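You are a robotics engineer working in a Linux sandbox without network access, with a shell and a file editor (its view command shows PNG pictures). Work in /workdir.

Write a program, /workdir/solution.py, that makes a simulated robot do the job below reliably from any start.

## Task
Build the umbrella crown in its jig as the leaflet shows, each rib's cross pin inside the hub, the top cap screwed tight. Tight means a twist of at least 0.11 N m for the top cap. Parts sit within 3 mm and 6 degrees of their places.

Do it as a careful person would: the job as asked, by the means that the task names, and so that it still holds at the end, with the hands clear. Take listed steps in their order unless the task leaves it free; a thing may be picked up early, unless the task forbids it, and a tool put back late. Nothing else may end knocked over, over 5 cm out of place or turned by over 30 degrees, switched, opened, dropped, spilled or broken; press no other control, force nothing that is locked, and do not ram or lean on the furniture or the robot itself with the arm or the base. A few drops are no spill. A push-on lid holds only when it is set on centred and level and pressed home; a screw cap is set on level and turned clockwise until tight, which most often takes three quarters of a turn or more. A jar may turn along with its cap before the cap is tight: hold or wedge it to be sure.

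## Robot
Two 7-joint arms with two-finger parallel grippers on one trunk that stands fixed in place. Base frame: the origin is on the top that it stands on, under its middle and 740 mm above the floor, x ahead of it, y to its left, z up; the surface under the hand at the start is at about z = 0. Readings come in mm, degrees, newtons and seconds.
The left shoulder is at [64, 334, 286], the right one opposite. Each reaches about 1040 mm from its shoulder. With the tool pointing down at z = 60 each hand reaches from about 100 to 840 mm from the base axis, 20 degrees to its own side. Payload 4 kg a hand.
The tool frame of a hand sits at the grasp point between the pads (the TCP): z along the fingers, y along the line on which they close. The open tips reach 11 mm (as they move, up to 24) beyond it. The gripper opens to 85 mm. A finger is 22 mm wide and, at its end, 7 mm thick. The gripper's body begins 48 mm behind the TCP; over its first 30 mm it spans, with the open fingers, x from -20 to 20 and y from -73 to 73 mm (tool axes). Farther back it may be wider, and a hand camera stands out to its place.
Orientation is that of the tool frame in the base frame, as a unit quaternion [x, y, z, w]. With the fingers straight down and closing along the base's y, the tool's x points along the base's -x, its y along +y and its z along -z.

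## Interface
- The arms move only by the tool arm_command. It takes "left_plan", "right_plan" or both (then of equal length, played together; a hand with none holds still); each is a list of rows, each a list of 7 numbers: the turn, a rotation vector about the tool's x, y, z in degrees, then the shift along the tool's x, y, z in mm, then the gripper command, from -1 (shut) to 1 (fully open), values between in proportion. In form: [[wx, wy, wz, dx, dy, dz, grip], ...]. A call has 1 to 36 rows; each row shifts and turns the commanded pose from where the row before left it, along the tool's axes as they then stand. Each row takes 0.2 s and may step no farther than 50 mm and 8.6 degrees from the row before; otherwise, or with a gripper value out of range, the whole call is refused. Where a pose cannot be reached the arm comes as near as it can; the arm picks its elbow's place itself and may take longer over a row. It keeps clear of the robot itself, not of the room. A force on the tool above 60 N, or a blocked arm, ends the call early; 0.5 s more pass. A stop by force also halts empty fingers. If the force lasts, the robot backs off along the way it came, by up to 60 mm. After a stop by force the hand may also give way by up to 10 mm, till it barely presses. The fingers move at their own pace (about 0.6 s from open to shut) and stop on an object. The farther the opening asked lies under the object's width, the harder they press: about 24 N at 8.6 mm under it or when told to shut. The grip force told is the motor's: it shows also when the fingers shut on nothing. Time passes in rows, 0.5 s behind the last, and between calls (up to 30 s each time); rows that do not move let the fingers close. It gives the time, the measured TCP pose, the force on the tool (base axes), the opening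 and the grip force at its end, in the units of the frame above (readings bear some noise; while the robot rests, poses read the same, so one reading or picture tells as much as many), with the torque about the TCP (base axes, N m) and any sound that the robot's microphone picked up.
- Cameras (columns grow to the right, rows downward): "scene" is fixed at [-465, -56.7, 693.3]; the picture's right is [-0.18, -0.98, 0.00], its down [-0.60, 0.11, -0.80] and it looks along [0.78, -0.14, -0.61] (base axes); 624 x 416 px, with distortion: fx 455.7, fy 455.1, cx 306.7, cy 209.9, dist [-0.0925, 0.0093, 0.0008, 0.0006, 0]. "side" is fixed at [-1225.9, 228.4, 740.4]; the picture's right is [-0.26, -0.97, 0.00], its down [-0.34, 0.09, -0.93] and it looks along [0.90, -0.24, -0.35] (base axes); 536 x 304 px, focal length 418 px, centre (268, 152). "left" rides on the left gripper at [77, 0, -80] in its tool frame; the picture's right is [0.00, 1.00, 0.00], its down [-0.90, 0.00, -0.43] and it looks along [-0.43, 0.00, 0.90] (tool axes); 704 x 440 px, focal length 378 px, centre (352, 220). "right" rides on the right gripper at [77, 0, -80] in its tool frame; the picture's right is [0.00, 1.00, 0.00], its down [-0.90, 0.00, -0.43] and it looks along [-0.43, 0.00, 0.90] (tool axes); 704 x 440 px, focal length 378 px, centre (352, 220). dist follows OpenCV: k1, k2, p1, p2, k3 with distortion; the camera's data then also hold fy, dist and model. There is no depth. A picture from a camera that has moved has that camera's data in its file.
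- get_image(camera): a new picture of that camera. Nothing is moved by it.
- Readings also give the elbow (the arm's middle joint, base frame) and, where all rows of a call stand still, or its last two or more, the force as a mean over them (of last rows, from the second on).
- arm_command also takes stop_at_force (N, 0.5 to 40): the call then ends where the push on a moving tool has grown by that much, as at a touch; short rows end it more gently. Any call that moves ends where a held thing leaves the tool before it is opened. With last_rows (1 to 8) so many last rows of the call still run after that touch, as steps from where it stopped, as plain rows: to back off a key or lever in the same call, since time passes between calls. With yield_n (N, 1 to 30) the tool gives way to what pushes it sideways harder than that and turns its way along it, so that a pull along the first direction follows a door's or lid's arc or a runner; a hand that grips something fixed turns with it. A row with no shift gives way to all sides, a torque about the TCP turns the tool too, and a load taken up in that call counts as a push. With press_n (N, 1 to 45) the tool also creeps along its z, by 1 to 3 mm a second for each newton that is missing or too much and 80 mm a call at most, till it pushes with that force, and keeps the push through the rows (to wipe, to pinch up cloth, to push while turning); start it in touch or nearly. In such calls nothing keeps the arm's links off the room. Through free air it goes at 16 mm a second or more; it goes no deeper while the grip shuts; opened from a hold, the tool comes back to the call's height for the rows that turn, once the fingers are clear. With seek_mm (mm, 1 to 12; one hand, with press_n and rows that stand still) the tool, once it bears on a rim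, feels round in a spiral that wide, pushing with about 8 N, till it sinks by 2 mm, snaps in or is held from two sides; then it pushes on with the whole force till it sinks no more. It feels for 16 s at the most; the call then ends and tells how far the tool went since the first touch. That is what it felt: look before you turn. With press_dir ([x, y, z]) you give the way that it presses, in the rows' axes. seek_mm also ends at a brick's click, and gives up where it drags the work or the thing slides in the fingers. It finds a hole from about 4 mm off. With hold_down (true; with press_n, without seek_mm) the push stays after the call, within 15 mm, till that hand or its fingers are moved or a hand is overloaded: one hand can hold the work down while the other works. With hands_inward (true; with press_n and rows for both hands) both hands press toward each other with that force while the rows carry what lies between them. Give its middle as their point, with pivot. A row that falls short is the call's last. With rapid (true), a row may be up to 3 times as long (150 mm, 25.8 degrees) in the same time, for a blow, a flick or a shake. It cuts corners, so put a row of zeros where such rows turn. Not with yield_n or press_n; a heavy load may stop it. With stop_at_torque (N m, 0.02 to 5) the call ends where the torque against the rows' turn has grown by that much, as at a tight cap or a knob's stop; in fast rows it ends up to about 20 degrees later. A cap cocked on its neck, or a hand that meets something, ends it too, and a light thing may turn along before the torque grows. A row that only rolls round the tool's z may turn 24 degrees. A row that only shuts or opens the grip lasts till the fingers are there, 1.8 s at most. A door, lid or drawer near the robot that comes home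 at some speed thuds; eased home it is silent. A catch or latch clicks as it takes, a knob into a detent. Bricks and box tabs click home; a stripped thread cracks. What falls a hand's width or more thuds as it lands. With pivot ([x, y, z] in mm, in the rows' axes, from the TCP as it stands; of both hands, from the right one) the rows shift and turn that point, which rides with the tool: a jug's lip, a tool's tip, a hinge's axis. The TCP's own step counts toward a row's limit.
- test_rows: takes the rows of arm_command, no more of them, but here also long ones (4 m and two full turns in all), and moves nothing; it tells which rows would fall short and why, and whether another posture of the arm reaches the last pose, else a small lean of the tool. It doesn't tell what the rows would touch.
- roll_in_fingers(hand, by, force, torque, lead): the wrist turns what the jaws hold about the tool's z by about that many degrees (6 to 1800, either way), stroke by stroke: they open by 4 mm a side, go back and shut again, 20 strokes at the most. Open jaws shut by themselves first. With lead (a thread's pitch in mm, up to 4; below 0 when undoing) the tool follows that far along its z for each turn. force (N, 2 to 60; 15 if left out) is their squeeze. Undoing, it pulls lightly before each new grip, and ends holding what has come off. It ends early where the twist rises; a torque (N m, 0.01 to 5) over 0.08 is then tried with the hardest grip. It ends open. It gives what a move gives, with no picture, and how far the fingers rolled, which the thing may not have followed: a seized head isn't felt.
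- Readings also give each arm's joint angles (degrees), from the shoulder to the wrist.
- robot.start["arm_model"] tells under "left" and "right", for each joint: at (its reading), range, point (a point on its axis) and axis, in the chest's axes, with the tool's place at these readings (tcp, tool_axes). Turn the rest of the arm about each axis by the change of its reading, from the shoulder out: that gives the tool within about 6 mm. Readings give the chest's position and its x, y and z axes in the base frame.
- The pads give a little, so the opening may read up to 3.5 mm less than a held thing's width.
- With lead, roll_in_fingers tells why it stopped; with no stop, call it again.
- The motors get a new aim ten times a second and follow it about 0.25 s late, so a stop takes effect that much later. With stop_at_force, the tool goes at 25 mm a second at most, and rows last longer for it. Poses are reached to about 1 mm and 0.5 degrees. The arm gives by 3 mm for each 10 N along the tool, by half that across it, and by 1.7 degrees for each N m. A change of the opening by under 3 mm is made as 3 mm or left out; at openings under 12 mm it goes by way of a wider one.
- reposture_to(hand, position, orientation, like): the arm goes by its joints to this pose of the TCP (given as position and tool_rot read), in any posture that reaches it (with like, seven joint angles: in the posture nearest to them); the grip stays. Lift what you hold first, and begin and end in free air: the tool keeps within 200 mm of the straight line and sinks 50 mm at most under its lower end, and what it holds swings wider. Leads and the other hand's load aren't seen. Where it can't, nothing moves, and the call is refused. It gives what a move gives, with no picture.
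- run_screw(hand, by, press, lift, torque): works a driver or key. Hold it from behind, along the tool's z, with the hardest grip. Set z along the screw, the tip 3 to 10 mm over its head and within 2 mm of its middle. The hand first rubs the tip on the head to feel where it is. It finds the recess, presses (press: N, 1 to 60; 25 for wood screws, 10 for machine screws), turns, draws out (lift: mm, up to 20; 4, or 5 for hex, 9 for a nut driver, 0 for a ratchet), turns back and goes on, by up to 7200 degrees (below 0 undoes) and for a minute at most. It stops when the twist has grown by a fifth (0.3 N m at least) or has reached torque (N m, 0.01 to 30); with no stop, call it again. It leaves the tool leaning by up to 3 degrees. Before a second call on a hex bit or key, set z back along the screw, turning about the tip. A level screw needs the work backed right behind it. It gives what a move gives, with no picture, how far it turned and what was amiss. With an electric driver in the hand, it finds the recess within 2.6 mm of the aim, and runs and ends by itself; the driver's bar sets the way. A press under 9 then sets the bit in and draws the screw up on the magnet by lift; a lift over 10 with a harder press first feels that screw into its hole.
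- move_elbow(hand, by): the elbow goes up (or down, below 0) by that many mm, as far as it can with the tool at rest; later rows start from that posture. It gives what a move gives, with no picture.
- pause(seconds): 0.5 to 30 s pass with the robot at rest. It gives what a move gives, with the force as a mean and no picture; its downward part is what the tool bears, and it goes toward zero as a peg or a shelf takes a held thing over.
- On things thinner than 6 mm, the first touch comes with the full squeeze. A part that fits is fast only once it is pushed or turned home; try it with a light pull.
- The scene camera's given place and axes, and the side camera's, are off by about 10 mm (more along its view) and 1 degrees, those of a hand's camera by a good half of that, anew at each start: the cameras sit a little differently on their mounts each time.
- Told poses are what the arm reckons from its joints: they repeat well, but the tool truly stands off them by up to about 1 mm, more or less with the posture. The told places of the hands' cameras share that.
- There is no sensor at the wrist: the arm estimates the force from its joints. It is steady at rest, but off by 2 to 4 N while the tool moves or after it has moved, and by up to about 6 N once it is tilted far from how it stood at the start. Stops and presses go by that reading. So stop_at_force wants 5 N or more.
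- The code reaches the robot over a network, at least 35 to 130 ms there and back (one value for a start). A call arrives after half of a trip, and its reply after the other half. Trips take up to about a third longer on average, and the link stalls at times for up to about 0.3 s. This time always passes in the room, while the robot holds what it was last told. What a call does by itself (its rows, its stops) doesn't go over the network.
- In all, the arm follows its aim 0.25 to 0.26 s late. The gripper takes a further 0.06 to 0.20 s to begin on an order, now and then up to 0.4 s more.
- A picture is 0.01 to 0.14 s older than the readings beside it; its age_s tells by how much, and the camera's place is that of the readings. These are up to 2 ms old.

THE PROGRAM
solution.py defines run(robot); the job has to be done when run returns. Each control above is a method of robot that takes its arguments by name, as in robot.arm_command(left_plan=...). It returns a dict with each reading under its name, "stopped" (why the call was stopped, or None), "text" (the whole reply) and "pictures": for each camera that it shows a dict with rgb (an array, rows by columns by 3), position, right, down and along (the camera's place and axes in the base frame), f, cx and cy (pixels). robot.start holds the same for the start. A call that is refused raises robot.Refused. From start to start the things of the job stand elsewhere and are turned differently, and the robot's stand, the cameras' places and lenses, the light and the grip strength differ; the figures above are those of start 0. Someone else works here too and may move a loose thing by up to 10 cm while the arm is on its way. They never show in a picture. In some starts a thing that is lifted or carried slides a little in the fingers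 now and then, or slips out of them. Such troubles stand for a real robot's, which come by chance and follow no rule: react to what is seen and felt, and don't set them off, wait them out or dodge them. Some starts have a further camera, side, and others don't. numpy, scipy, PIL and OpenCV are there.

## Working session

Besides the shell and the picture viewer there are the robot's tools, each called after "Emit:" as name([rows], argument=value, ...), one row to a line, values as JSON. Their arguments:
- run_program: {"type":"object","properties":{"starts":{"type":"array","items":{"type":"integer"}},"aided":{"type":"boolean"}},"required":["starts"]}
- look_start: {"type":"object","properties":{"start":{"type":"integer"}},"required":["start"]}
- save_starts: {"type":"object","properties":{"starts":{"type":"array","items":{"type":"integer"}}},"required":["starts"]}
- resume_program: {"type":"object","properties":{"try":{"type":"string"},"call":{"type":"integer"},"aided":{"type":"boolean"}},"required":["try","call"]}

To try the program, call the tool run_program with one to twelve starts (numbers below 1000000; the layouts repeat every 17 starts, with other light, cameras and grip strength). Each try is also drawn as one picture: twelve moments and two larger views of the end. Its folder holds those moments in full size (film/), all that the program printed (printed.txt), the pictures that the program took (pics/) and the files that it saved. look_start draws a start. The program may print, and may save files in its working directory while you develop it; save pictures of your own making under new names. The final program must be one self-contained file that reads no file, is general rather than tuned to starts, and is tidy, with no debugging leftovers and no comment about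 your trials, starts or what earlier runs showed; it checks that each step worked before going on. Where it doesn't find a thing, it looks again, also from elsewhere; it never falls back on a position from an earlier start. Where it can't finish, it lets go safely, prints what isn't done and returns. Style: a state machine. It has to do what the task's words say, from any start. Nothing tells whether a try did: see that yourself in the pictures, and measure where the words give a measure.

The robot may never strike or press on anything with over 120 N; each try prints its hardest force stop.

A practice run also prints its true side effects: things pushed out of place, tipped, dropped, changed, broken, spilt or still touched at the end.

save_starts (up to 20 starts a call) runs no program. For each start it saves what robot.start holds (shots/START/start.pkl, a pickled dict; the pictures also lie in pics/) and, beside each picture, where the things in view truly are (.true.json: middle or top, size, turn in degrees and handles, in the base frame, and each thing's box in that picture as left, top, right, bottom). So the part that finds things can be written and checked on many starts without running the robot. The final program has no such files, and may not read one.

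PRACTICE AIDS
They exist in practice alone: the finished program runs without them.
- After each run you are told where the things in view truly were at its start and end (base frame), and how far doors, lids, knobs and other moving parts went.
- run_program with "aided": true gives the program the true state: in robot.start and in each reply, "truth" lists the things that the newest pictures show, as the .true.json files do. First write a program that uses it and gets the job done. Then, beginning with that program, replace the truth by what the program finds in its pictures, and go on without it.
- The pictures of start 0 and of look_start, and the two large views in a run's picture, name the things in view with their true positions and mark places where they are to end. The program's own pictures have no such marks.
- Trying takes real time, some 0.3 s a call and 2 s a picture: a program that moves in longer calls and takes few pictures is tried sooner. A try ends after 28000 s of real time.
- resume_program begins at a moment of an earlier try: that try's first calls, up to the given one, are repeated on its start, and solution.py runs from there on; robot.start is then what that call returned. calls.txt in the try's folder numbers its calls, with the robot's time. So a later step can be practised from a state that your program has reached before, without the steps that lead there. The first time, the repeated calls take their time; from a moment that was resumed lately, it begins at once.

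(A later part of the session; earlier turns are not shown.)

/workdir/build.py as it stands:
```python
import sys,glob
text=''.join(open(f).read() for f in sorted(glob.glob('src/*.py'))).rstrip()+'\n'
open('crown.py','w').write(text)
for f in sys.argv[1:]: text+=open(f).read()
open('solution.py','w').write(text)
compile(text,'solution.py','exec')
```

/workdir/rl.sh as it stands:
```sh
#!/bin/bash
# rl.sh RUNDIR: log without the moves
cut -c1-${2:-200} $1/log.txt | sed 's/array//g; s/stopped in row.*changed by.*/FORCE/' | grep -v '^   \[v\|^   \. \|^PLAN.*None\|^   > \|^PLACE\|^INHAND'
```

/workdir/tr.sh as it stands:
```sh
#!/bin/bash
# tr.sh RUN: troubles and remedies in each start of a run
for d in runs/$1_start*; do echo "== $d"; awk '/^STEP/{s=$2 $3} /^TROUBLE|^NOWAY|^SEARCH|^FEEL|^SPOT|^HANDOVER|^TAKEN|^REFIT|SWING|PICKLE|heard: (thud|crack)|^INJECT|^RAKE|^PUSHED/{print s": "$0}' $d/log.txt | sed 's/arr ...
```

```bash
cd /workdir && ./rl.sh runs/039_start357 150 | tail -60; python3 build.py dev/wrap.py; cat dev/wrap.py
```

```text
ROLL 100.0 False 100.0 [ 335.9 -151.8  150.9] 41.6
ROLL 200.0 True 300.0 [ 336.3 -151.6  144.8] 41.2
ROLL 200.0 True 500.0 [ 336.7 -151.7  144.7] 41.6
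TROUBLE the cap jammed on its thread
STEP cap 0
SEARCH [ 335.88 -152.41    0.  ] [([336.0, -152.4, 127.3], 0, 0.59, 0.79), ([335.6, -152.4, 140.7], 9, 0.42, 0.81), ([402.9, -85.7, 13.2], 64, 0.33, 0
STEP cap 0
PLAN True ('left', ([ 336.  , -152.43,  155.17]), -120, 0, 43.2, 0, ([  60.,   36.,    0.,   65.,    0.,   79., -120.]))
REFIND []
NEAR [ 0.12 -0.01  0.  ] 0 0.7
PLAN True ('left', ([ 336.12, -152.43,  155.17]), -120, 0, 43.2, 0, ([  60.,   36.,    0.,   65.,    0.,   79., -120.]))
NEAR [-0.04 -0.14  0.  ] 0 0.53
GRIP 27.1 [ 0.22  0.08 -0.37]
HELD [-0.15 -0.   27.52] [-0.14  0.31  0.  ] 0.34
ROLL 100.0 False 100.0 [ 335.7 -152.1  154.7] 41.2
ROLL 200.0 False 300.0 [ 336.4 -151.8  144.6] 41.6
ROLL 200.0 False 500.0 [ 336.6 -151.6  145.2] 41.2
ROLL 200.0 False 700.0 [ 336.2 -151.6  145.1] 41.6
ROLL 200.0 False 900.0 [ 336.5 -152.3  144.7] 41.6
ROLL 200.0 False 1100.0 [ 337.  -152.5  144.8] 41.2
ROLL 200.0 False 1300.0 [ 336.9 -152.   144.8] 41.6
ROLL 200.0 False 1500.0 [ 336.4 -151.7  144.7] 41.6
ROLL 101.0 True 1601.0 [ 337.4 -151.9  145.3] 41.6
ROLL 15.0 True 1616.0 [ 335.3 -152.8  145. ] 40.7
END 40.7


# ---- development wrapper
import builtins, pickle, os, base64, zlib, copyreg, io
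np.set_printoptions(precision=2, suppress=True, linewidth=200, legacy="1.25")
_log = open("log.txt", "w")
_calls = [0]
class _P(pickle.Pickler):
    def persistent_id(self, o):
        if isinstance(o, _Robot): return "robot"
        if isinstance(o, dict) and "text" in o and "stopped" in o: return "reply"
        if isinstance(o, Step): return ("step", STEPS.index(o))
        if isinstance(o, (Shape, Drum, Block)):
            for k, v in globals().items():
                if v is o: return ("global", k)
        if isinstance(o, type) and o.__name__ in globals() and globals()[o.__name__] is o: return ("global", o.__name__)
        return None
class _U(pickle.Unpickler):
    def persistent_load(self, k):
        return self.robot if k == "robot" else self.robot.start if k == "reply" else STEPS[k[1]] if k[0] == "step" else globals()[k[1]]
def log(*a):
    if a[0] == "STATE":
        try:
            with open(f"s{_calls[0]:04d}_{a[1].__name__}.pkl", "wb") as f: _P(f).dump(a[2])
        except Exception as e: builtins.print("PICKLE", e, file=_log)
        a = ("   >", a[1].__name__, "call", _calls[0])
    if a[0] == "TROUBLE" and not isinstance(a[1], Trouble):
        import traceback; a = ("TROUBLE BUG", traceback.format_exc()); builtins.print("BUG", repr(a[1][-150:]))
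    builtins.print(*a, file=_log); _log.flush()
class _Robot:
    def __init__(self, r): self.r, self.start, self.Refused = r, r.start, r.Refused
    def __getattr__(self, n):
        f = getattr(self.r, n)
        def call(**k):
            _calls[0] += 1
            return f(**k)
        return call
_n = [0]
_look = Arm.look
def _saving_look(self):
    v = _look(self)
    pickle.dump(dict(pic=dict(rgb=v.rgb.astype(np.uint8), f=v.focal, cx=v.centre[0], cy=v.centre[1], **dict(zip(('right','down','along'), (v.tool @ CAMERA).R.T))),
                     hand=self.hand, gap=self.gap, mount=self.mount, tool=(self.pose.p, self.pose.R), truth=self.reply.get("truth")), open(f"v{_n[0]:03d}.pkl", "wb"))
    log(f"   [v{_n[0]:03d}] {self.hand} {v.tool.p}"); _n[0] += 1
    return v
Arm.look = _saving_look
_note = Arm.note
def _noting(self, reply, aim):
    s = _note(self, reply, aim)
    extra = [l for l in reply["text"].split("\n") if not l.startswith(("left", "right", "chest", "time", "stopped", "truth"))]
    log(f"   . {self.hand[0]} t{reply.get('time')} aim {aim.p} y{wrap(aim.yaw+180):.0f} t{aim.tilt:.0f} err {self.pose.p - aim.p} F{self.read('ft_force')} g{self.gap} q{self.joints.round().astype(int)}", (s or "")[:110], " | ".join(extra)[:300])
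    return s
Arm.note = _noting
_swing = Arm.swing_to
def _swinging(self, pose, joints):
    try: r = _swing(self, pose, joints)
    except NoWay as e:
        log("   SWING REFUSED", self.joints.round(), pose.p, joints.round(), str(e)[:300]); raise
    if r: log("   SWING FAILED", pose.p, joints.round(), r[:300])
    return r
Arm.swing_to = _swinging
_run = run
def _load(robot, blob):
    u = _U(io.BytesIO(zlib.decompress(base64.b64decode(blob)))); u.robot = robot
    j = u.load()
    if j.bench is not None and not hasattr(j.bench, "shoulders"):
        j.bench.shoulders = np.array([a.shoulder for a in j.arms]); w = j.bench.walls
        w.sides = w.sides[w.sides[:, :2] @ OPEN_ROOM[:2] + w.sides[:, 2] < 0]
    return j
def _loop(job, state):
    while state:
        log("STATE", state, job)
        job.patience -= 1
        try: state = state() if job.patience else job.give_up()
        except (Trouble, job.arm.robot.Refused, ValueError) as trouble:
            log("TROUBLE", trouble); state = job.recover if job.patience > 0 else None
def run(robot):
    try:
        robot = _Robot(robot)
        if "_BLOB" in globals():
            _calls[0] = _CALL
            job = _load(robot, _BLOB)
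            if "experiment" in globals(): experiment(job, robot)
            else: _loop(job, getattr(job, _STATE))
        else: _run(robot)
    except Exception:
        import traceback; log(traceback.format_exc()); builtins.print("EXC", traceback.format_exc()[-200:])
```

Emit:
run_program(starts=[374,375,376,377,378,379,380,381,382,383,384,385])

```text
start 374: the program ran to its end; ended at 1012 s after 424 calls; force stops 0; side effects: none; picture: runs/040_start374/film.png
truly, at the start (base frame, mm): umbrella shaft middle [264.0, 81.0, 65.0], turned -23.0 degrees; black runner middle [6.0, -86.0, 16.0], turned -57.0 degrees; buffer spring middle [51.0, -170.0, 10.0], turned 46.0 degrees; slotted hub middle [198.0, -73.0, 10.0], turned -38.0 degrees; brass lock plate middle [218.0, 195.0, 5.0], turned 147.0 degrees; red washer middle [137.0, -112.0, 3.0], turned -130.0 degrees; umbrella rib middle [340.0, -332.0, 15.0], turned 53.0 degrees; umbrella rib middle [364.0, -350.0, 15.0], turned 51.0 degrees; umbrella rib middle [387.0, -369.0, 15.0], turned 52.0 degrees; umbrella rib middle [411.0, -387.0, 15.0], turned 54.0 degrees; umbrella rib middle [435.0, -406.0, 15.0], turned 52.0 degrees; umbrella rib middle [458.0, -424.0, 15.0], turned 51.0 degrees; top cap middle [171.0, -5.0, 9.0], turned 116.0 degrees; rib rest middle [397.0, -381.0, 6.0], turned -38.0 degrees; crown leaflet middle [564.0, -73.0, 133.0], turned -49.0 degrees
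truly, at the end (base frame, mm): umbrella shaft middle [336.0, -152.0, 71.0], turned -52.0 degrees; black runner middle [336.0, -152.0, 50.0], turned -91.0 degrees; slotted hub middle [336.0, -152.0, 98.0], turned -49.0 degrees; brass lock plate middle [336.0, -151.0, 113.0], turned 72.0 degrees; umbrella rib middle [380.0, -197.0, 106.0], turned -45.0 degrees; umbrella rib middle [319.0, -213.0, 106.0], turned -105.0 degrees; umbrella rib middle [275.0, -168.0, 106.0], turned -165.0 degrees; umbrella rib middle [397.0, -136.0, 106.0], turned 16.0 degrees; umbrella rib middle [353.0, -91.0, 106.0], turned 76.0 degrees; umbrella rib middle [292.0, -107.0, 106.0], turned 136.0 degrees; top cap middle [336.0, -152.0, 132.0], turned 77.0 degrees; crown leaflet middle [564.0, -73.0, 133.0], turned -49.0 degrees; rib rest middle [397.0, -381.0, 6.0], turned -38.0 degrees; shaft stand middle [264.0, 81.0, 13.0], turned -23.0 degrees
The crown is built.

start 375: the program ran to its end; ended at 811 s after 400 calls; force stops 0; side effects: none; picture: runs/040_start375/film.png
truly, at the start (base frame, mm): umbrella shaft middle [238.0, 250.0, 65.0], turned -67.0 degrees; black runner middle [148.0, 498.0, 16.0], turned -35.0 degrees; buffer spring middle [302.0, 296.0, 10.0], turned 147.0 degrees; slotted hub middle [114.0, 7.0, 10.0], turned -20.0 degrees; brass lock plate middle [138.0, 114.0, 5.0], turned 10.0 degrees; red washer middle [383.0, 244.0, 3.0], turned 36.0 degrees; umbrella rib middle [287.0, -65.0, 15.0], turned -36.0 degrees; umbrella rib middle [269.0, -89.0, 15.0], turned -38.0 degrees; umbrella rib middle [252.0, -113.0, 15.0], turned -37.0 degrees; umbrella rib middle [234.0, -137.0, 15.0], turned -35.0 degrees; umbrella rib middle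 [216.0, -161.0, 15.0], turned -37.0 degrees; umbrella rib middle [198.0, -185.0, 15.0], turned -38.0 degrees; top cap middle [390.0, 404.0, 9.0], turned 112.0 degrees; crown leaflet middle [549.0, 91.0, 133.0], turned -89.0 degrees; shaft stand middle [238.0, 250.0, 13.0], turned -67.0 degrees; rib rest middle [240.0, -123.0, 6.0], turned -127.0 degrees
truly, at the end (base frame, mm): umbrella shaft middle [280.0, 105.0, 71.0], turned -97.0 degrees; black runner middle [280.0, 105.0, 50.0], turned -123.0 degrees; buffer spring middle [280.0, 105.0, 76.0], turned 137.0 degrees; slotted hub middle [280.0, 105.0, 98.0], turned -34.0 degrees; brass lock plate middle [280.0, 105.0, 113.0], turned 7.0 degrees; red washer middle [280.0, 105.0, 120.0], turned 60.0 degrees; umbrella rib middle [279.0, 42.0, 106.0], turned -90.0 degrees; umbrella rib middle [334.0, 73.0, 106.0], turned -30.0 degrees; umbrella rib middle [226.0, 137.0, 106.0], turned 151.0 degrees; umbrella rib middle [281.0, 168.0, 106.0], turned 91.0 degrees; umbrella rib middle [335.0, 136.0, 106.0], turned 30.0 degrees; umbrella rib middle [226.0, 74.0, 106.0], turned -149.0 degrees; top cap middle [280.0, 105.0, 132.0], turned 38.0 degrees; shaft stand middle [238.0, 250.0, 13.0], turned -67.0 degrees; crown leaflet middle [549.0, 91.0, 133.0], turned -89.0 degrees; rib rest middle [240.0, -123.0, 6.0], turned -127.0 degrees
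truly, parts that move: white tip turns from 0 (shut) to 90 (open) degrees: -5 at the start, -5 to -5 on the way, -5 at the end
The crown is built.

start 376: the program ran to its end; ended at 717 s after 341 calls; force stops 0; side effects: none; picture: runs/040_start376/film.png
truly, at the start (base frame, mm): umbrella shaft middle [172.0, 19.0, 65.0], turned -48.0 degrees; black runner middle [255.0, 33.0, 16.0], turned -57.0 degrees; slotted hub middle [190.0, -227.0, 10.0], turned 43.0 degrees; brass lock plate middle [197.0, 206.0, 5.0], turned 134.0 degrees; red washer middle [301.0, 135.0, 3.0], turned 75.0 degrees; umbrella rib middle [409.0, -336.0, 15.0], turned 27.0 degrees; umbrella rib middle [422.0, -363.0, 15.0], turned 25.0 degrees; umbrella rib middle [436.0, -389.0, 15.0], turned 26.0 degrees; umbrella rib middle [449.0, -416.0, 15.0], turned 28.0 degrees; umbrella rib middle [462.0, -443.0, 15.0], turned 26.0 degrees; umbrella rib middle [476.0, -470.0, 15.0], turned 25.0 degrees; top cap middle [61.0, -163.0, 9.0], turned -43.0 degrees; crown leaflet middle [602.0, -37.0, 133.0], turned -44.0 degrees; rib rest middle [439.0, -405.0, 6.0], turned -64.0 degrees
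truly, at the end (base frame, mm): umbrella shaft middle [336.0, -152.0, 71.0], turned -51.0 degrees; black runner middle [336.0, -152.0, 50.0], turned -57.0 degrees; buffer spring middle [336.0, -152.0, 76.0], turned -110.0 degrees; slotted hub middle [336.0, -152.0, 98.0], turned -167.0 degrees; brass lock plate middle [336.0, -151.0, 113.0], turned -158.0 degrees; umbrella rib middle [380.0, -197.0, 106.0], turned -45.0 degrees; umbrella rib middle [397.0, -136.0, 106.0], turned 15.0 degrees; umbrella rib middle [275.0, -168.0, 106.0], turned -165.0 degrees; umbrella rib middle [353.0, -91.0, 106.0], turned 75.0 degrees; umbrella rib middle [319.0, -213.0, 106.0], turned -105.0 degrees; umbrella rib middle [292.0, -107.0, 106.0], turned 135.0 degrees; top cap middle [336.0, -152.0, 132.0], turned -68.0 degrees; crown leaflet middle [602.0, -37.0, 133.0], turned -44.0 degrees; shaft stand middle [172.0, 19.0, 13.0], turned -48.0 degrees; rib rest middle [439.0, -405.0, 6.0], turned -64.0 degrees
The crown is built.

start 377: the program ran to its end; ended at 1132 s after 461 calls; force stops 0; side effects: none; picture: runs/040_start377/film.png
truly, at the start (base frame, mm): umbrella shaft middle [173.0, 291.0, 65.0], turned -71.0 degrees; black runner middle [177.0, 487.0, 16.0], turned -39.0 degrees; buffer spring middle [369.0, 201.0, 10.0], turned 93.0 degrees; slotted hub middle [140.0, 45.0, 10.0], turned 180.0 degrees; brass lock plate middle [266.0, 315.0, 5.0], turned 125.0 degrees; red washer middle [374.0, 414.0, 3.0], turned 37.0 degrees; umbrella rib middle [382.0, -49.0, 15.0], turned -37.0 degrees; umbrella rib middle [364.0, -73.0, 15.0], turned -39.0 degrees; umbrella rib middle [346.0, -96.0, 15.0], turned -38.0 degrees; umbrella rib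 middle [327.0, -120.0, 15.0], turned -36.0 degrees; umbrella rib middle [309.0, -144.0, 15.0], turned -38.0 degrees; umbrella rib middle [291.0, -168.0, 15.0], turned -39.0 degrees; top cap middle [368.0, 32.0, 9.0], turned 38.0 degrees; crown leaflet middle [522.0, 239.0, 133.0], turned -91.0 degrees; rib rest middle [334.0, -106.0, 6.0], turned -128.0 degrees
truly, at the end (base frame, mm): umbrella shaft middle [230.0, 155.0, 71.0], turned -97.0 degrees; black runner middle [230.0, 155.0, 50.0], turned -119.0 degrees; buffer spring middle [230.0, 155.0, 76.0], turned 114.0 degrees; slotted hub middle [230.0, 155.0, 98.0], turned 145.0 degrees; brass lock plate middle [230.0, 155.0, 113.0], turned 120.0 degrees; red washer middle [230.0, 155.0, 121.0], turned -5.0 degrees; umbrella rib middle [285.0, 186.0, 106.0], turned 31.0 degrees; umbrella rib middle [175.0, 124.0, 106.0], turned -149.0 degrees; umbrella rib middle [176.0, 187.0, 106.0], turned 151.0 degrees; umbrella rib middle [231.0, 218.0, 106.0], turned 91.0 degrees; umbrella rib middle [284.0, 123.0, 106.0], turned -29.0 degrees; umbrella rib middle [229.0, 92.0, 106.0], turned -90.0 degrees; top cap middle [230.0, 155.0, 132.0], turned -1.0 degrees; shaft stand middle [173.0, 291.0, 13.0], turned -71.0 degrees; crown leaflet middle [522.0, 239.0, 133.0], turned -91.0 degrees; rib rest middle [334.0, -106.0, 6.0], turned -128.0 degrees
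truly, parts that move: white tip turns from 0 (shut) to 90 (open) degrees: -5 at the start, -5 to -5 on the way, -5 at the end; white tip turns from 0 (shut) to 90 (open) degrees: -5 at the start, -5 to -5 on the way, -5 at the end; white tip turns from 0 (shut) to 90 (open) degrees: 8 at the start, 8 to 8 on the way, 8 at the end
The crown is built.

start 378: the program ran to its end; ended at 829 s after 411 calls; force stops 0; side effects: none; picture: runs/040_start378/film.png
truly, at the start (base frame, mm): umbrella shaft middle [281.0, 287.0, 65.0], turned -86.0 degrees; black runner middle [339.0, 516.0, 16.0], turned -177.0 degrees; buffer spring middle [357.0, 300.0, 10.0], turned 93.0 degrees; slotted hub middle [178.0, 180.0, 10.0], turned 55.0 degrees; brass lock plate middle [415.0, 263.0, 5.0], turned -26.0 degrees; red washer middle [143.0, 504.0, 3.0], turned 95.0 degrees; umbrella rib middle [308.0, -115.0, 15.0], turned -26.0 degrees; umbrella rib middle [294.0, -142.0, 15.0], turned -28.0 degrees; umbrella rib middle [281.0, -168.0, 15.0], turned -27.0 degrees; umbrella rib middle [267.0, -195.0, 15.0], turned -26.0 degrees; umbrella rib middle [253.0, -222.0, 15.0], turned -27.0 degrees; umbrella rib middle [239.0, -248.0, 15.0], turned -28.0 degrees; top cap middle [289.0, 394.0, 9.0], turned -153.0 degrees; crown leaflet middle [567.0, 28.0, 133.0], turned -88.0 degrees; shaft stand middle [281.0, 287.0, 13.0], turned -86.0 degrees; rib rest middle [270.0, -180.0, 6.0], turned -117.0 degrees
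truly, at the end (base frame, mm): umbrella shaft middle [330.0, 105.0, 71.0], turned -98.0 degrees; black runner middle [330.0, 105.0, 50.0], turned 153.0 degrees; buffer spring middle [330.0, 105.0, 76.0], turned 76.0 degrees; slotted hub middle [330.0, 105.0, 98.0], turned 25.0 degrees; brass lock plate middle [330.0, 105.0, 113.0], turned -28.0 degrees; red washer middle [330.0, 105.0, 121.0], turned 29.0 degrees; umbrella rib middle [385.0, 136.0, 106.0], turned 31.0 degrees; umbrella rib middle [276.0, 137.0, 106.0], turned 150.0 degrees; umbrella rib middle [331.0, 168.0, 106.0], turned 91.0 degrees; umbrella rib middle [275.0, 74.0, 106.0], turned -149.0 degrees; umbrella rib middle [329.0, 42.0, 106.0], turned -89.0 degrees; umbrella rib middle [384.0, 73.0, 106.0], turned -29.0 degrees; top cap middle [330.0, 105.0, 132.0], turned 121.0 degrees; crown leaflet middle [567.0, 28.0, 133.0], turned -88.0 degrees; shaft stand middle [281.0, 287.0, 13.0], turned -86.0 degrees; rib rest middle [270.0, -180.0, 6.0], turned -117.0 degrees
truly, parts that move: white tip turns from 0 (shut) to 90 (open) degrees: -5 at the start, -5 to -5 on the way, -5 at the end
The crown is built.

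start 379: the program ran to its end; ended at 913 s after 424 calls; force stops 0; side effects: none; picture: runs/040_start379/film.png
truly, at the start (base frame, mm): umbrella shaft middle [286.0, 300.0, 65.0], turned -112.0 degrees; black runner middle [219.0, 469.0, 16.0], turned 92.0 degrees; buffer spring middle [343.0, 229.0, 10.0], turned 11.0 degrees; slotted hub middle [395.0, 354.0, 10.0], turned 34.0 degrees; brass lock plate middle [174.0, 392.0, 5.0], turned -96.0 degrees; red washer middle [258.0, 230.0, 3.0], turned 129.0 degrees; umbrella rib middle [132.0, -104.0, 15.0], turned 30.0 degrees; umbrella rib middle [146.0, -131.0, 15.0], turned 28.0 degrees; umbrella rib middle [160.0, -157.0, 15.0], turned 29.0 degrees; umbrella rib middle [175.0, -183.0, 15.0], turned 30.0 degrees; umbrella rib middle [189.0, -210.0, 15.0], turned 29.0 degrees; umbrella rib middle [204.0, -236.0, 15.0], turned 28.0 degrees; top cap middle [118.0, 147.0, 9.0], turned 56.0 degrees; crown leaflet middle [504.0, 94.0, 133.0], turned -92.0 degrees; shaft stand middle [286.0, 300.0, 13.0], turned -112.0 degrees; rib rest middle [164.0, -172.0, 6.0], turned -61.0 degrees
truly, at the end (base frame, mm): umbrella shaft middle [280.0, 105.0, 71.0], turned -97.0 degrees; black runner middle [280.0, 105.0, 50.0], turned -1.0 degrees; buffer spring middle [280.0, 106.0, 76.0], turned 9.0 degrees; slotted hub middle [280.0, 105.0, 98.0], turned -34.0 degrees; brass lock plate middle [279.0, 105.0, 113.0], turned -130.0 degrees; red washer middle [280.0, 105.0, 121.0], turned 149.0 degrees; umbrella rib middle [335.0, 136.0, 106.0], turned 31.0 degrees; umbrella rib middle [281.0, 168.0, 106.0], turned 91.0 degrees; umbrella rib middle [334.0, 73.0, 106.0], turned -29.0 degrees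; umbrella rib middle [226.0, 137.0, 106.0], turned 150.0 degrees; umbrella rib middle [225.0, 74.0, 106.0], turned -150.0 degrees; umbrella rib middle [279.0, 42.0, 106.0], turned -90.0 degrees; top cap middle [280.0, 105.0, 132.0], turned 20.0 degrees; crown leaflet middle [504.0, 94.0, 133.0], turned -92.0 degrees; shaft stand middle [286.0, 300.0, 13.0], turned -112.0 degrees; rib rest middle [164.0, -172.0, 6.0], turned -61.0 degrees
The crown is built.

start 380: the program ran to its end; ended at 770 s after 361 calls; force stops 0; side effects: none; picture: runs/040_start380/film.png
truly, at the start (base frame, mm): umbrella shaft middle [293.0, 408.0, 65.0], turned -125.0 degrees; black runner middle [413.0, 378.0, 16.0], turned -159.0 degrees; buffer spring middle [354.0, 339.0, 10.0], turned 27.0 degrees; slotted hub middle [418.0, 524.0, 10.0], turned -55.0 degrees; brass lock plate middle [524.0, 450.0, 5.0], turned -114.0 degrees; red washer middle [203.0, 354.0, 3.0], turned -109.0 degrees; umbrella rib middle [218.0, 20.0, 15.0], turned -14.0 degrees; umbrella rib middle [210.0, -9.0, 15.0], turned -16.0 degrees; umbrella rib middle [202.0, -38.0, 15.0], turned -15.0 degrees; umbrella rib middle [194.0, -67.0, 15.0], turned -14.0 degrees; umbrella rib middle [186.0, -96.0, 15.0], turned -15.0 degrees; umbrella rib middle [178.0, -125.0, 15.0], turned -16.0 degrees; top cap middle [394.0, 457.0, 9.0], turned -12.0 degrees; crown leaflet middle [612.0, 135.0, 133.0], turned -85.0 degrees; shaft stand middle [293.0, 408.0, 13.0], turned -125.0 degrees; rib rest middle [194.0, -51.0, 6.0], turned -105.0 degrees
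truly, at the end (base frame, mm): umbrella shaft middle [330.0, 155.0, 71.0], turned -157.0 degrees; black runner middle [330.0, 155.0, 50.0], turned -178.0 degrees; slotted hub middle [330.0, 155.0, 98.0], turned -93.0 degrees; brass lock plate middle [330.0, 155.0, 113.0], turned -132.0 degrees; umbrella rib middle [385.0, 186.0, 106.0], turned 30.0 degrees; umbrella rib middle [331.0, 218.0, 106.0], turned 91.0 degrees; umbrella rib middle [329.0, 92.0, 106.0], turned -90.0 degrees; umbrella rib middle [384.0, 123.0, 106.0], turned -30.0 degrees; umbrella rib middle [275.0, 124.0, 106.0], turned -150.0 degrees; umbrella rib middle [276.0, 187.0, 106.0], turned 150.0 degrees; top cap middle [330.0, 155.0, 132.0], turned -85.0 degrees; crown leaflet middle [612.0, 135.0, 133.0], turned -85.0 degrees; rib rest middle [194.0, -51.0, 6.0], turned -105.0 degrees; shaft stand middle [293.0, 408.0, 13.0], turned -125.0 degrees
truly, parts that move: white tip turns from 0 (shut) to 90 (open) degrees: -5 at the start, -5 to -5 on the way, -5 at the end
The crown is built.

start 381: the program ran to its end; ended at 1474 s after 546 calls; force stops 0; side effects: none; picture: runs/040_start381/film.png
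truly, at the start (base frame, mm): umbrella shaft middle [336.0, 318.0, 65.0], turned -86.0 degrees; black runner middle [47.0, 454.0, 16.0], turned -167.0 degrees; buffer spring middle [445.0, 203.0, 10.0], turned -53.0 degrees; slotted hub middle [487.0, 338.0, 10.0], turned -115.0 degrees; brass lock plate middle [325.0, 226.0, 5.0], turned -165.0 degrees; red washer middle [128.0, 204.0, 3.0], turned 48.0 degrees; umbrella rib middle [244.0, -51.0, 15.0], turned -14.0 degrees; umbrella rib middle [236.0, -80.0, 15.0], turned -16.0 degrees; umbrella rib middle [228.0, -109.0, 15.0], turned -15.0 degrees; umbrella rib middle [220.0, -137.0, 15.0], turned -14.0 degrees; umbrella rib middle [212.0, -166.0, 15.0], turned -15.0 degrees; umbrella rib middle [204.0, -195.0, 15.0], turned -16.0 degrees; top cap middle [145.0, 77.0, 9.0], turned -169.0 degrees; crown leaflet middle [576.0, 75.0, 133.0], turned -89.0 degrees; shaft stand middle [336.0, 318.0, 13.0], turned -86.0 degrees; rib rest middle [220.0, -122.0, 6.0], turned -105.0 degrees
truly, at the end (base frame, mm): umbrella shaft middle [280.0, 105.0, 71.0], turned -97.0 degrees; black runner middle [280.0, 105.0, 50.0], turned 90.0 degrees; buffer spring middle [280.0, 105.0, 76.0], turned -105.0 degrees; slotted hub middle [280.0, 105.0, 98.0], turned -154.0 degrees; brass lock plate middle [280.0, 105.0, 113.0], turned -145.0 degrees; red washer middle [280.0, 105.0, 121.0], turned 64.0 degrees; umbrella rib middle [335.0, 136.0, 106.0], turned 31.0 degrees; umbrella rib middle [281.0, 168.0, 106.0], turned 90.0 degrees; umbrella rib middle [226.0, 137.0, 106.0], turned 150.0 degrees; umbrella rib middle [225.0, 74.0, 106.0], turned -150.0 degrees; umbrella rib middle [334.0, 73.0, 106.0], turned -29.0 degrees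; umbrella rib middle [279.0, 42.0, 106.0], turned -89.0 degrees; top cap middle [280.0, 105.0, 132.0], turned 152.0 degrees; shaft stand middle [336.0, 319.0, 13.0], turned -86.0 degrees; crown leaflet middle [576.0, 75.0, 133.0], turned -89.0 degrees; rib rest middle [220.0, -122.0, 6.0], turned -105.0 degrees
The crown is built.

start 382: the program ran to its end; ended at 754 s after 361 calls; force stops 0; side effects: none; picture: runs/040_start382/film.png
truly, at the start (base frame, mm): umbrella shaft middle [359.0, 304.0, 65.0], turned -82.0 degrees; black runner middle [153.0, 304.0, 16.0], turned -23.0 degrees; buffer spring middle [136.0, 195.0, 10.0], turned -27.0 degrees; slotted hub middle [181.0, 53.0, 10.0], turned -117.0 degrees; brass lock plate middle [193.0, 584.0, 5.0], turned -13.0 degrees; red washer middle [433.0, 526.0, 3.0], turned 65.0 degrees; umbrella rib middle [270.0, -14.0, 15.0], turned 11.0 degrees; umbrella rib middle [275.0, -43.0, 15.0], turned 9.0 degrees; umbrella rib middle [280.0, -73.0, 15.0], turned 10.0 degrees; umbrella rib middle [285.0, -102.0, 15.0], turned 11.0 degrees; umbrella rib middle [290.0, -132.0, 15.0], turned 10.0 degrees; umbrella rib middle [295.0, -162.0, 15.0], turned 9.0 degrees; top cap middle [336.0, 407.0, 9.0], turned -158.0 degrees; crown leaflet middle [532.0, 175.0, 133.0], turned -89.0 degrees; shaft stand middle [359.0, 304.0, 13.0], turned -82.0 degrees; rib rest middle [279.0, -88.0, 6.0], turned -80.0 degrees
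truly, at the end (base frame, mm): umbrella shaft middle [280.0, 155.0, 71.0], turned -97.0 degrees; black runner middle [280.0, 155.0, 50.0], turned 27.0 degrees; slotted hub middle [280.0, 155.0, 98.0], turned -154.0 degrees; brass lock plate middle [280.0, 155.0, 113.0], turned -90.0 degrees; red washer middle [280.0, 155.0, 121.0], turned 33.0 degrees; umbrella rib middle [335.0, 186.0, 106.0], turned 31.0 degrees; umbrella rib middle [281.0, 218.0, 106.0], turned 91.0 degrees; umbrella rib middle [226.0, 187.0, 106.0], turned 151.0 degrees; umbrella rib middle [225.0, 124.0, 106.0], turned -150.0 degrees; umbrella rib middle [334.0, 123.0, 106.0], turned -29.0 degrees; umbrella rib middle [279.0, 92.0, 106.0], turned -90.0 degrees; top cap middle [280.0, 155.0, 132.0], turned 129.0 degrees; crown leaflet middle [532.0, 175.0, 133.0], turned -89.0 degrees; shaft stand middle [359.0, 304.0, 13.0], turned -82.0 degrees; rib rest middle [279.0, -88.0, 6.0], turned -80.0 degrees
The crown is built.

start 383: the program ran to its end; ended at 791 s after 380 calls; force stops 0; side effects: none; picture: runs/040_start383/film.png
truly, at the start (base frame, mm): umbrella shaft middle [292.0, 297.0, 65.0], turned -124.0 degrees; black runner middle [210.0, 390.0, 16.0], turned -103.0 degrees; buffer spring middle [373.0, 455.0, 10.0], turned 134.0 degrees; slotted hub middle [196.0, 170.0, 10.0], turned -29.0 degrees; brass lock plate middle [455.0, 133.0, 5.0], turned 145.0 degrees; red washer middle [350.0, 542.0, 3.0], turned -74.0 degrees; umbrella rib middle [277.0, -67.0, 15.0], turned 31.0 degrees; umbrella rib middle [292.0, -93.0, 15.0], turned 29.0 degrees; umbrella rib middle [307.0, -119.0, 15.0], turned 30.0 degrees; umbrella rib middle [322.0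, -145.0, 15.0], turned 32.0 degrees; umbrella rib middle [337.0, -171.0, 15.0], turned 30.0 degrees; umbrella rib middle [352.0, -197.0, 15.0], turned 29.0 degrees; top cap middle [207.0, 308.0, 9.0], turned 50.0 degrees; rib rest middle [311.0, -134.0, 6.0], turned -60.0 degrees; crown leaflet middle [617.0, 74.0, 133.0], turned -86.0 degrees; shaft stand middle [292.0, 297.0, 13.0], turned -124.0 degrees
truly, at the end (base frame, mm): umbrella shaft middle [330.0, 105.0, 71.0], turned -157.0 degrees; black runner middle [330.0, 105.0, 50.0], turned -103.0 degrees; buffer spring middle [330.0, 105.0, 76.0], turned 104.0 degrees; slotted hub middle [330.0, 105.0, 98.0], turned -34.0 degrees; brass lock plate middle [330.0, 105.0, 113.0], turned -131.0 degrees; red washer middle [330.0, 105.0, 121.0], turned -123.0 degrees; umbrella rib middle [385.0, 73.0, 106.0], turned -29.0 degrees; umbrella rib middle [329.0, 42.0, 106.0], turned -89.0 degrees; umbrella rib middle [385.0, 136.0, 106.0], turned 31.0 degrees; umbrella rib middle [275.0, 74.0, 106.0], turned -149.0 degrees; umbrella rib middle [331.0, 168.0, 106.0], turned 91.0 degrees; umbrella rib middle [276.0, 137.0, 106.0], turned 151.0 degrees; top cap middle [330.0, 105.0, 132.0], turned 11.0 degrees; shaft stand middle [292.0, 297.0, 13.0], turned -124.0 degrees; crown leaflet middle [617.0, 74.0, 133.0], turned -86.0 degrees; rib rest middle [311.0, -134.0, 6.0], turned -60.0 degrees
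truly, parts that move: white tip turns from 0 (shut) to 90 (open) degrees: -5 at the start, -5 to -5 on the way, -5 at the end
The crown is built.

start 384: the program ran to its end; ended at 715 s after 363 calls; force stops 0; side effects: none; picture: runs/040_start384/film.png
truly, at the start (base frame, mm): umbrella shaft middle [266.0, 317.0, 65.0], turned -124.0 degrees; black runner middle [421.0, 508.0, 16.0], turned -153.0 degrees; buffer spring middle [93.0, 406.0, 10.0], turned -75.0 degrees; slotted hub middle [375.0, 208.0, 10.0], turned 115.0 degrees; brass lock plate middle [177.0, 332.0, 5.0], turned 137.0 degrees; red washer middle [511.0, 382.0, 3.0], turned -137.0 degrees; umbrella rib middle [330.0, -71.0, 15.0], turned -23.0 degrees; umbrella rib middle [318.0, -98.0, 15.0], turned -25.0 degrees; umbrella rib middle [305.0, -126.0, 15.0], turned -24.0 degrees; umbrella rib middle [293.0, -153.0, 15.0], turned -23.0 degrees; umbrella rib middle [281.0, -180.0, 15.0], turned -24.0 degrees; umbrella rib middle [268.0, -208.0, 15.0], turned -25.0 degrees; top cap middle [350.0, 386.0, 9.0], turned -20.0 degrees; crown leaflet middle [550.0, 117.0, 133.0], turned -92.0 degrees; shaft stand middle [266.0, 317.0, 13.0], turned -124.0 degrees; rib rest middle [296.0, -138.0, 6.0], turned -114.0 degrees
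truly, at the end (base frame, mm): umbrella shaft middle [280.0, 105.0, 71.0], turned -157.0 degrees; black runner middle [280.0, 105.0, 50.0], turned 160.0 degrees; buffer spring middle [280.0, 105.0, 76.0], turned -74.0 degrees; slotted hub middle [280.0, 105.0, 98.0], turned 86.0 degrees; brass lock plate middle [280.0, 105.0, 113.0], turned 126.0 degrees; red washer middle [280.0, 105.0, 121.0], turned -155.0 degrees; umbrella rib middle [335.0, 136.0, 106.0], turned 31.0 degrees; umbrella rib middle [225.0, 74.0, 106.0], turned -150.0 degrees; umbrella rib middle [226.0, 137.0, 106.0], turned 150.0 degrees; umbrella rib middle [281.0, 168.0, 106.0], turned 91.0 degrees; umbrella rib middle [279.0, 42.0, 106.0], turned -89.0 degrees; umbrella rib middle [334.0, 73.0, 106.0], turned -29.0 degrees; top cap middle [280.0, 105.0, 132.0], turned -88.0 degrees; crown leaflet middle [550.0, 117.0, 133.0], turned -92.0 degrees; shaft stand middle [266.0, 317.0, 13.0], turned -124.0 degrees; rib rest middle [296.0, -138.0, 6.0], turned -114.0 degrees
The crown is built.

start 385: the program ran to its end; ended at 1202 s after 346 calls; force stops 0; side effects: none; picture: runs/040_start385/film.png
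truly, at the start (base frame, mm): umbrella shaft middle [284.0, 324.0, 65.0], turned -111.0 degrees; black runner middle [180.0, 267.0, 16.0], turned -141.0 degrees; buffer spring middle [162.0, 462.0, 10.0], turned -23.0 degrees; slotted hub middle [238.0, 18.0, 10.0], turned 33.0 degrees; brass lock plate middle [347.0, 251.0, 5.0], turned -30.0 degrees; red washer middle [112.0, 202.0, 3.0], turned -53.0 degrees; umbrella rib middle [207.0, -66.0, 15.0], turned -26.0 degrees; umbrella rib middle [193.0, -93.0, 15.0], turned -28.0 degrees; umbrella rib middle [180.0, -119.0, 15.0], turned -27.0 degrees; umbrella rib middle [166.0, -146.0, 15.0], turned -25.0 degrees; umbrella rib middle [153.0, -173.0, 15.0], turned -27.0 degrees; umbrella rib middle [139.0, -200.0, 15.0], turned -28.0 degrees; top cap middle [370.0, 472.0, 9.0], turned 161.0 degrees; crown leaflet middle [520.0, 128.0, 133.0], turned -91.0 degrees; shaft stand middle [284.0, 324.0, 13.0], turned -111.0 degrees; white tip middle [411.0, 809.0, 15.0], turned to -5.0 degrees (shut 0.0, open 90.0)
truly, at the end (base frame, mm): umbrella shaft middle [230.0, 155.0, 71.0], turned -90.0 degrees; black runner middle [230.0, 155.0, 50.0], turned -83.0 degrees; buffer spring middle [230.0, 155.0, 76.0], turned -113.0 degrees; slotted hub middle [230.0, 155.0, 98.0], turned 30.0 degrees; brass lock plate middle [230.0, 155.0, 113.0], turned -23.0 degrees; red washer middle [112.0, 202.0, 3.0], turned -53.0 degrees; umbrella rib middle [285.0, 187.0, 106.0], turned 30.0 degrees; umbrella rib middle [285.0, 123.0, 106.0], turned -30.0 degrees; umbrella rib middle [175.0, 186.0, 106.0], turned 150.0 degrees; umbrella rib middle [230.0, 218.0, 106.0], turned 90.0 degrees; umbrella rib middle [230.0, 91.0, 106.0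], turned -90.0 degrees; umbrella rib middle [175.0, 123.0, 106.0], turned -150.0 degrees; top cap middle [370.0, 472.0, 9.0], turned 161.0 degrees; shaft stand middle [284.0, 324.0, 13.0], turned -111.0 degrees; crown leaflet middle [520.0, 128.0, 133.0], turned -91.0 degrees; rib rest middle [170.0, -131.0, 6.0], turned -117.0 degrees
truly, parts that move: white tip turns from 0 (shut) to 90 (open) degrees: -5 at the start, -5 to -5 on the way, -5 at the end
Not done: washer, cap
```

```bash
cd /workdir; ./tr.sh 040 170 | head -120
```

```text
== runs/040_start374
runner0: SEARCH [ 335.68 -152.03    0.  ] [([407.7, -80.8, 12.0], 0, 0.18, 0.22), ([335.8, -152.0, 33.3], 0, 0.34, 0.0), ([333.6, -251.1, 21.4], 83, 0.14, 0.13), ([250.7,
runner0: SEARCH [ 175.68 -272.03    0.  ] [([67.4, -387.9, 34.9], 43, 0.62, 0.22), ([27.8, -418.1, 0.0], 0, 0.43, 0.21), ([310.8, -249.6, 32.0], 0, 0.25, 0.19)] 4
runner0: SEARCH [ 495.68 -272.03    0.  ] [([471.3, -369.1, 9.4], 83, 0.3, 0.37), ([356.0, -412.7, 9.4], 83, 0.33, 0.27), ([423.9, -428.9, 32.0], 0, 0.23, 0.3), ([418.7, 
runner0: SEARCH [225.68  17.97   0.  ] [] 4
runner0: SEARCH [ 325.68 -432.03    0.  ] [([417.2, -337.6, 32.0], 0, 0.2, 0.31), ([399.9, -362.5, 32.0], 0, 0.23, 0.26), ([467.2, -358.0, 9.4], 83, 0.33, 0.15), ([343.6,
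runner0: SEARCH [  55.68 -102.03    0.  ] [([5.9, -86.0, 0.0], 0, 0.87, 0.8)] 4
== runs/040_start375
runner0: SPOT (([332.5 , 363.42,  47.5 ]), 12, ([ -0.,  18.,   0., 123.,   8.,  50.,  25.]), 0)
hub0: SPOT (([151.77, -56.83,  34.  ]), 12, ([ 59.,  14.,   0., 135., -23.,  31.,  96.]), 0)
cap0: TROUBLE the cap is not where it was seen
cap0: SEARCH [389.98 403.59   0.  ] [([444.6, 391.8, 0.0], 0, 0.75, 0.84)] 4
== runs/040_start376
== runs/040_start377
runner0: SEARCH [230.14 154.92   0.  ] [([185.2, 238.6, 9.4], 83, 0.19, 0.34), ([231.0, 155.1, 29.4], 0, 0.37, 0.0), ([327.7, 150.3, 21.4], 83, 0.16, 0.12), ([174.0, 71.3
runner0: SEARCH [230.14 -45.08   0.  ] [([139.0, 105.8, 7.4], 27, 0.34, 0.49), ([263.6, -112.7, 9.4], 83, 0.24, 0.26), ([334.7, -172.3, 32.0], 0, 0.26, 0.24), ([173.8, 58
runner0: SEARCH [210.14 354.92   0.  ] [([177.6, 487.0, 0.0], 0, 0.87, 0.66)] 4
runner0: SEARCH [177.62 487.04   0.  ] [([177.5, 487.1, 0.0], 0, 0.82, 0.84)] 4
runner0: SPOT (([332.98, 305.69,  47.8 ]), 12, ([  1.,  19.,   0., 122.,  -4.,  51., -13.]), 0)
rib0: TROUBLE the left arm stopped: stopped in row 3 (left hand): the held thing left the tool; the commanded pose is now the measured one
rib0: SEARCH [382.05 -50.02   0.  ] [([382.9, -49.3, 11.9], 0, 0.8, 0.78), ([309.3, -144.5, 11.9], 0, 0.71, 0.66)] 4
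washer0: TROUBLE the washer is not where it was seen
washer0: SEARCH [373.93 414.28   0.  ] [([428.3, 495.9, 0.0], 0, 0.89, 0.85)] 4
washer0: SEARCH [428.29 495.91   0.  ] [([428.1, 495.6, 0.0], 0, 0.84, 0.87)] 4
== runs/040_start378
washer0: SPOT (([298.41, 453.24,  26.8 ]), 12, ([-31.,  21.,   0., 124.,  -4.,  46., -11.]), 0)
washer0: TROUBLE the washer is not where it was seen
washer0: SEARCH [300.23 455.37   0.  ] [([385.4, 420.4, 0.0], 0, 0.79, 0.85)] 4
washer0: SEARCH [385.39 420.4    0.  ] [([385.2, 420.5, 0.0], 0, 0.79, 0.88)] 4
cap0: SPOT (([360.22, 362.28,  29.6 ]), 12, ([   6.,   18.,    0.,  129.,   21.,   36., -113.]), 0)
== runs/040_start379
runner0: SPOT (([340.41, 391.76,  47.9 ]), 12, ([  -0.,   15.,    0.,  128.,   18.,   41., -119.]), 1)
plate0: SPOT (([341.61, 365.09,  32.  ]), 24, ([-10.,  30.,   0., 111.,  -2.,  63.,  -4.]), 1)
plate0: TROUBLE the left arm stopped: stopped in row 3 (left hand): the held thing left the tool; the commanded pose is now the measured one
plate0: SEARCH [340.05 363.8    0.  ] [([340.5, 365.1, 0.0], 0, 0.74, 0.92)] 4
washer0: SPOT (([366.73, 285.5 ,  25.8 ]), 44, ([-33.,  32.,   0., 134., -60.,  50., -17.]), 0)
== runs/040_start380
hub0: TROUBLE the hub is not where it was seen
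hub0: SEARCH [417.42 523.55   0.  ] [([474.7, 485.9, 0.0], 0, 0.64, 0.93)] 4
== runs/040_start381
runner0: SEARCH [285.29 -66.42   0.  ] [([258.9, -207.1, 9.4], 83, 0.44, 0.25), ([205.3, -192.1, 9.4], 83, 0.45, 0.23), ([183.6, 66.9, 32.0], 0, 0.26, 0.4), ([176.6, -185
runner0: SEARCH [-175.16  248.63    0.  ] [] 4
runner0: SEARCH [279.65 104.93   0.  ] [([279.7, 105.0, 59.0], 0, 0.46, 0.0), ([254.6, 200.9, 21.4], 83, 0.18, 0.14), ([239.1, 16.1, 32.0], 0, 0.14, 0.11)] 4
runner0: SEARCH [ 309.65 -265.07    0.  ] [([153.1, -176.5, 9.4], 83, 0.4, 0.24), ([232.5, -212.4, 32.0], 0, 0.32, 0.27), ([195.2, -216.0, 9.4], 83, 0.38, 0.19)] 4
runner0: SEARCH [ 109.65 -165.07    0.  ] [([259.2, -219.1, 9.4], 83, 0.33, 0.2), ([174.3, -195.7, 9.4], 83, 0.31, 0.21), ([162.8, -190.2, 32.0], 0, 0.3, 0.22), ([216.7, 
runner0: SEARCH [89.65 34.93  0.  ] [([184.8, 144.7, 12.0], 0, 0.24, 0.1), ([208.1, 192.2, 9.4], 83, 0.24, 0.08), ([219.9, 11.1, 9.4], 83, 0.21, 0.08)] 4
runner0: SEARCH [ 509.65 -205.07    0.  ] [] 4
runner0: SEARCH [429.65 244.93   0.  ] [([390.1, 98.2, 9.4], 83, 0.29, 0.08)] 4
runner0: SEARCH [139.65 254.93   0.  ] [([-1.4, 313.9, 34.6], 89, 0.38, 0.69), ([107.6, 412.2, 9.4], 83, 0.31, 0.43)] 4
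runner0: SEARCH [-12.02 301.9    0.  ] [([47.7, 455.6, 0.0], 0, 0.76, 0.67), ([-118.2, 442.9, 32.0], 0, 0.16, 0.59), ([-103.4, 388.3, 9.4], 83, 0.22, 0.46)] 4
runner0: SEARCH [ 47.73 455.57   0.  ] [([47.3, 454.1, 0.0], 0, 0.89, 0.76), ([100.7, 298.6, 0.0], 0, 0.0, 0.71)] 4
runner0: SPOT (([343.3 , 395.92,  48.5 ]), 24, ([-14.,  29.,   0., 109.,  -1.,  66.,  -1.]), 0)
hub0: FEEL centre 1 [-0.34  0.57 10.4 ] None
hub0: FEEL seek 2 [ 0.05 -0.   -0.9 ] None
rib0: FEEL centre 1 [-0.88 -0.49  3.77] None
rib0: FEEL seek 2 [-0.96  0.68  1.91] None
rib0: FEEL seek 4 [ 4.45  2.19 -1.69] None
plate0: SPOT (([399.21, 276.56,  31.1 ]), 24, ([-13.,  22.,   0., 128., -43.,  37., 124.]), 1)
cap0: SPOT (([ 96.98, 124.21,  29.5 ]), 12, ([ 93.,  31.,   0., 104.,  17.,  43., -91.]), 0)
== runs/040_start382
runner0: SPOT (([403.54, 402.32,  48.2 ]), 36, ([-28.,  40.,   0.,  95., -19.,  78., -23.]), 0)
== runs/040_start383
runner0: SPOT (([364.16, 272.07,  48.3 ]), 24, ([ 16.,  31.,   0., 106.,   6.,  67.,  10.]), 0)
plate0: SPOT (([450.18, 245.77,  31.  ]), 24, ([ -6.,  26.,   0., 120., -41.,  38., 115.]), 2)
== runs/040_start384
spring0: SPOT (([344.01, 283.28,  32.9 ]), 36, ([-17.,  32.,   0., 116., -27.,  62., -24.]), 0)
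plate0: SPOT (([345.03, 281.01,  30.3 ]), 36, ([-11.,  35.,   0., 110., -21.,  67., -20.]), 0)
washer0: FEEL centre 1 [-0.04  0.42 13.1 ] None
== runs/040_start385
runner0: SPOT (([364.27, 314.65,  47.1 ]), 44, ([-41.,  26.,   0., 140., -66.,  48., -18.]), 0)
spring0: SPOT (([313.31, 458.27,  33.4 ]), 24, ([-33.,  30.,   0., 112.,  -6.,  62.,  -9.]), 0)
washer0: TROUBLE there is no free way for the hand
washer0: TROUBLE there is no free way for the hand
washer0: TROUBLE there is no free way for the hand
washer0: TROUBLE there is no free way for the hand
washer0: TROUBLE there is no free way for the hand
washer0: TROUBLE there is no free way for the hand
washer0: TROUBLE there is no free way for the hand
washer0: TROUBLE there is no free way for the hand
washer0: TROUBLE there is no free way for the hand
washer0: TROUBLE there is no free way for the hand
washer0: TROUBLE there is no free way for the hand
washer0: TROUBLE there is no free way for the hand
washer0: TROUBLE there is no free way for the hand
washer0: TROUBLE there is no free way for the hand
washer0: TROUBLE there is no free way for the hand
washer0: TROUBLE there is no free way for the hand
washer0: TROUBLE there is no free way for the hand
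washer0: TROUBLE there is no free way for the hand
washer0: TROUBLE there is no free way for the hand
washer0: TROUBLE there is no free way for the hand
washer0: TROUBLE there is no free way for the hand
washer0: TROUBLE there is no free way for the hand
washer0: TROUBLE there is no free way for the hand
washer0: TROUBLE there is no free way for the hand
washer0: TROUBLE there is no free way for the hand
washer0: TROUBLE there is no free way for the hand
washer0: TROUBLE there is no free way for the hand
washer0: TROUBLE there is no free way for the hand
washer0: TROUBLE there is no free way for the hand
washer0: TROUBLE there is no free way for the hand
washer0: TROUBLE there is no free way for the hand
washer0: TROUBLE there is no free way for the hand
washer0: TROUBLE there is no free way for the hand
washer0: TROUBLE there is no free way for the hand
washer0: TROUBLE there is no free way for the hand
washer0: TROUBLE there is no free way for the hand
washer0: TROUBLE there is no free way for the hand
washer0: TROUBLE there is no free way for the hand
washer0: TROUBLE there is no free way for the hand
washer0: TROUBLE there is no free way for the hand
washer0: TROUBLE there is no free way for the hand
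washer0: TROUBLE there is no free way for the hand
washer0: TROUBLE there is no free way for the hand
```

```bash
cd /workdir && grep -v '^   \.' runs/040_start385/log.txt | awk '/STEP washer/{f=1} f' | cut -c1-220 | head -90; grep SEEN runs/040_start385/log.txt
```

```text
STEP washer 0
PLAN True None
PLAN False ('right', array([ 98.43, 200.93,  25.2 ]), -180, 48, 29.6, 72, array([ 140.,   62.,   42.,   64.,    8.,   82., -113.]))
   > approach call 289
   [v072] right [230.2 154.8 185.3]
   [v073] right [230.5 154.8 184.6]
   [v074] right [196.1 119.1 185.3]
   [v075] right [225.9 203.8 185. ]
CAL right [-3.56  6.78  6.4   0.08 -0.58  0.12] [229.97 156.22   0.  ] 30.049228700988287 0.874603034819736
WAY None
WAY None
WAY None
WAY None
WAY None
WAY None
WAY None
WAY None
WAY None
TROUBLE there is no free way for the hand
   > recover call 302
   > choose call 303
STEP washer 0
PLAN True None
PLAN False ('right', array([100.16, 200.93,  25.88]), 0, 44, 29.6, 59, array([138.,  58.,  42.,  67.,   7.,  79.,  70.]))
   > approach call 303
WAY None
WAY None
WAY None
WAY None
WAY None
WAY None
WAY None
WAY None
WAY None
TROUBLE there is no free way for the hand
   > recover call 303
   > choose call 304
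STEP washer 0
PLAN True None
PLAN False ('right', array([100.16, 200.93,  25.88]), 0, 44, 29.6, 84, array([138.,  58.,  42.,  67.,   7.,  79.,  70.]))
   > approach call 304
WAY None
WAY None
WAY None
WAY None
WAY None
WAY None
WAY None
WAY None
WAY None
TROUBLE there is no free way for the hand
   > recover call 304
   > choose call 305
STEP washer 0
PLAN True None
PLAN False ('right', array([ 98.43, 200.93,  25.2 ]), -180, 48, 29.6, 89, array([ 140.,   62.,   42.,   64.,    8.,   82., -113.]))
   > approach call 305
WAY None
WAY None
WAY None
WAY None
WAY None
WAY None
WAY None
WAY None
WAY None
TROUBLE there is no free way for the hand
   > recover call 305
   > choose call 306
STEP washer 0
PLAN True None
PLAN False ('right', array([100.16, 200.93,  25.88]), 0, 44, 29.6, 109, array([138.,  58.,  42.,  67.,   7.,  79.,  70.]))
   > approach call 306
WAY None
WAY None
WAY None
WAY None
WAY None
WAY None
WAY None
WAY None
WAY None
TROUBLE there is no free way for the hand
   > recover call 306
   > choose call 307
STEP washer 0
PLAN True None
PLAN False ('right', array([ 98.43, 200.93,  25.2 ]), -180, 48, 29.6, 114, array([ 140.,   62.,   42.,   64.,    8.,   82., -113.]))
   > approach call 307
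WAY None
SEEN (array([429.92, 124.9 ,   0.  ]), 0.0) {'stand': [([274.0, 336.0], 0.54), ([290.0, 320.0], 0.45)], 'shaft': [([274.0, 336.0], 0.54), ([290.0, 320.0], 0.45)], 'runner': [([180.0, 268.0], 0.46), ([276.0, 317.0], 0.04)], 'spring': [([168.0, 455.0], 0.3), ([283.0, 256.0], 0.09)], 'hub': [([244.0, 26.0], 0.36), ([230.0, 11.0], 0.18)], 'rib': [([199.0, -74.0], 0.26), ([165.0, -150.0], 0.1), ([187.0, -114.0], 0.07), ([160.0, -168.0], 0.06), ([415.0, 140.0], 0.05), ([160.0, -185.0], 0.05)], 'plate': [([347.0, 250.0], 1.23)], 'washer': [([112.0, 202.0], 1.05)], 'cap': [([371.0, 471.0], 0.73), ([173.0, 267.0], 0.22)]}
```

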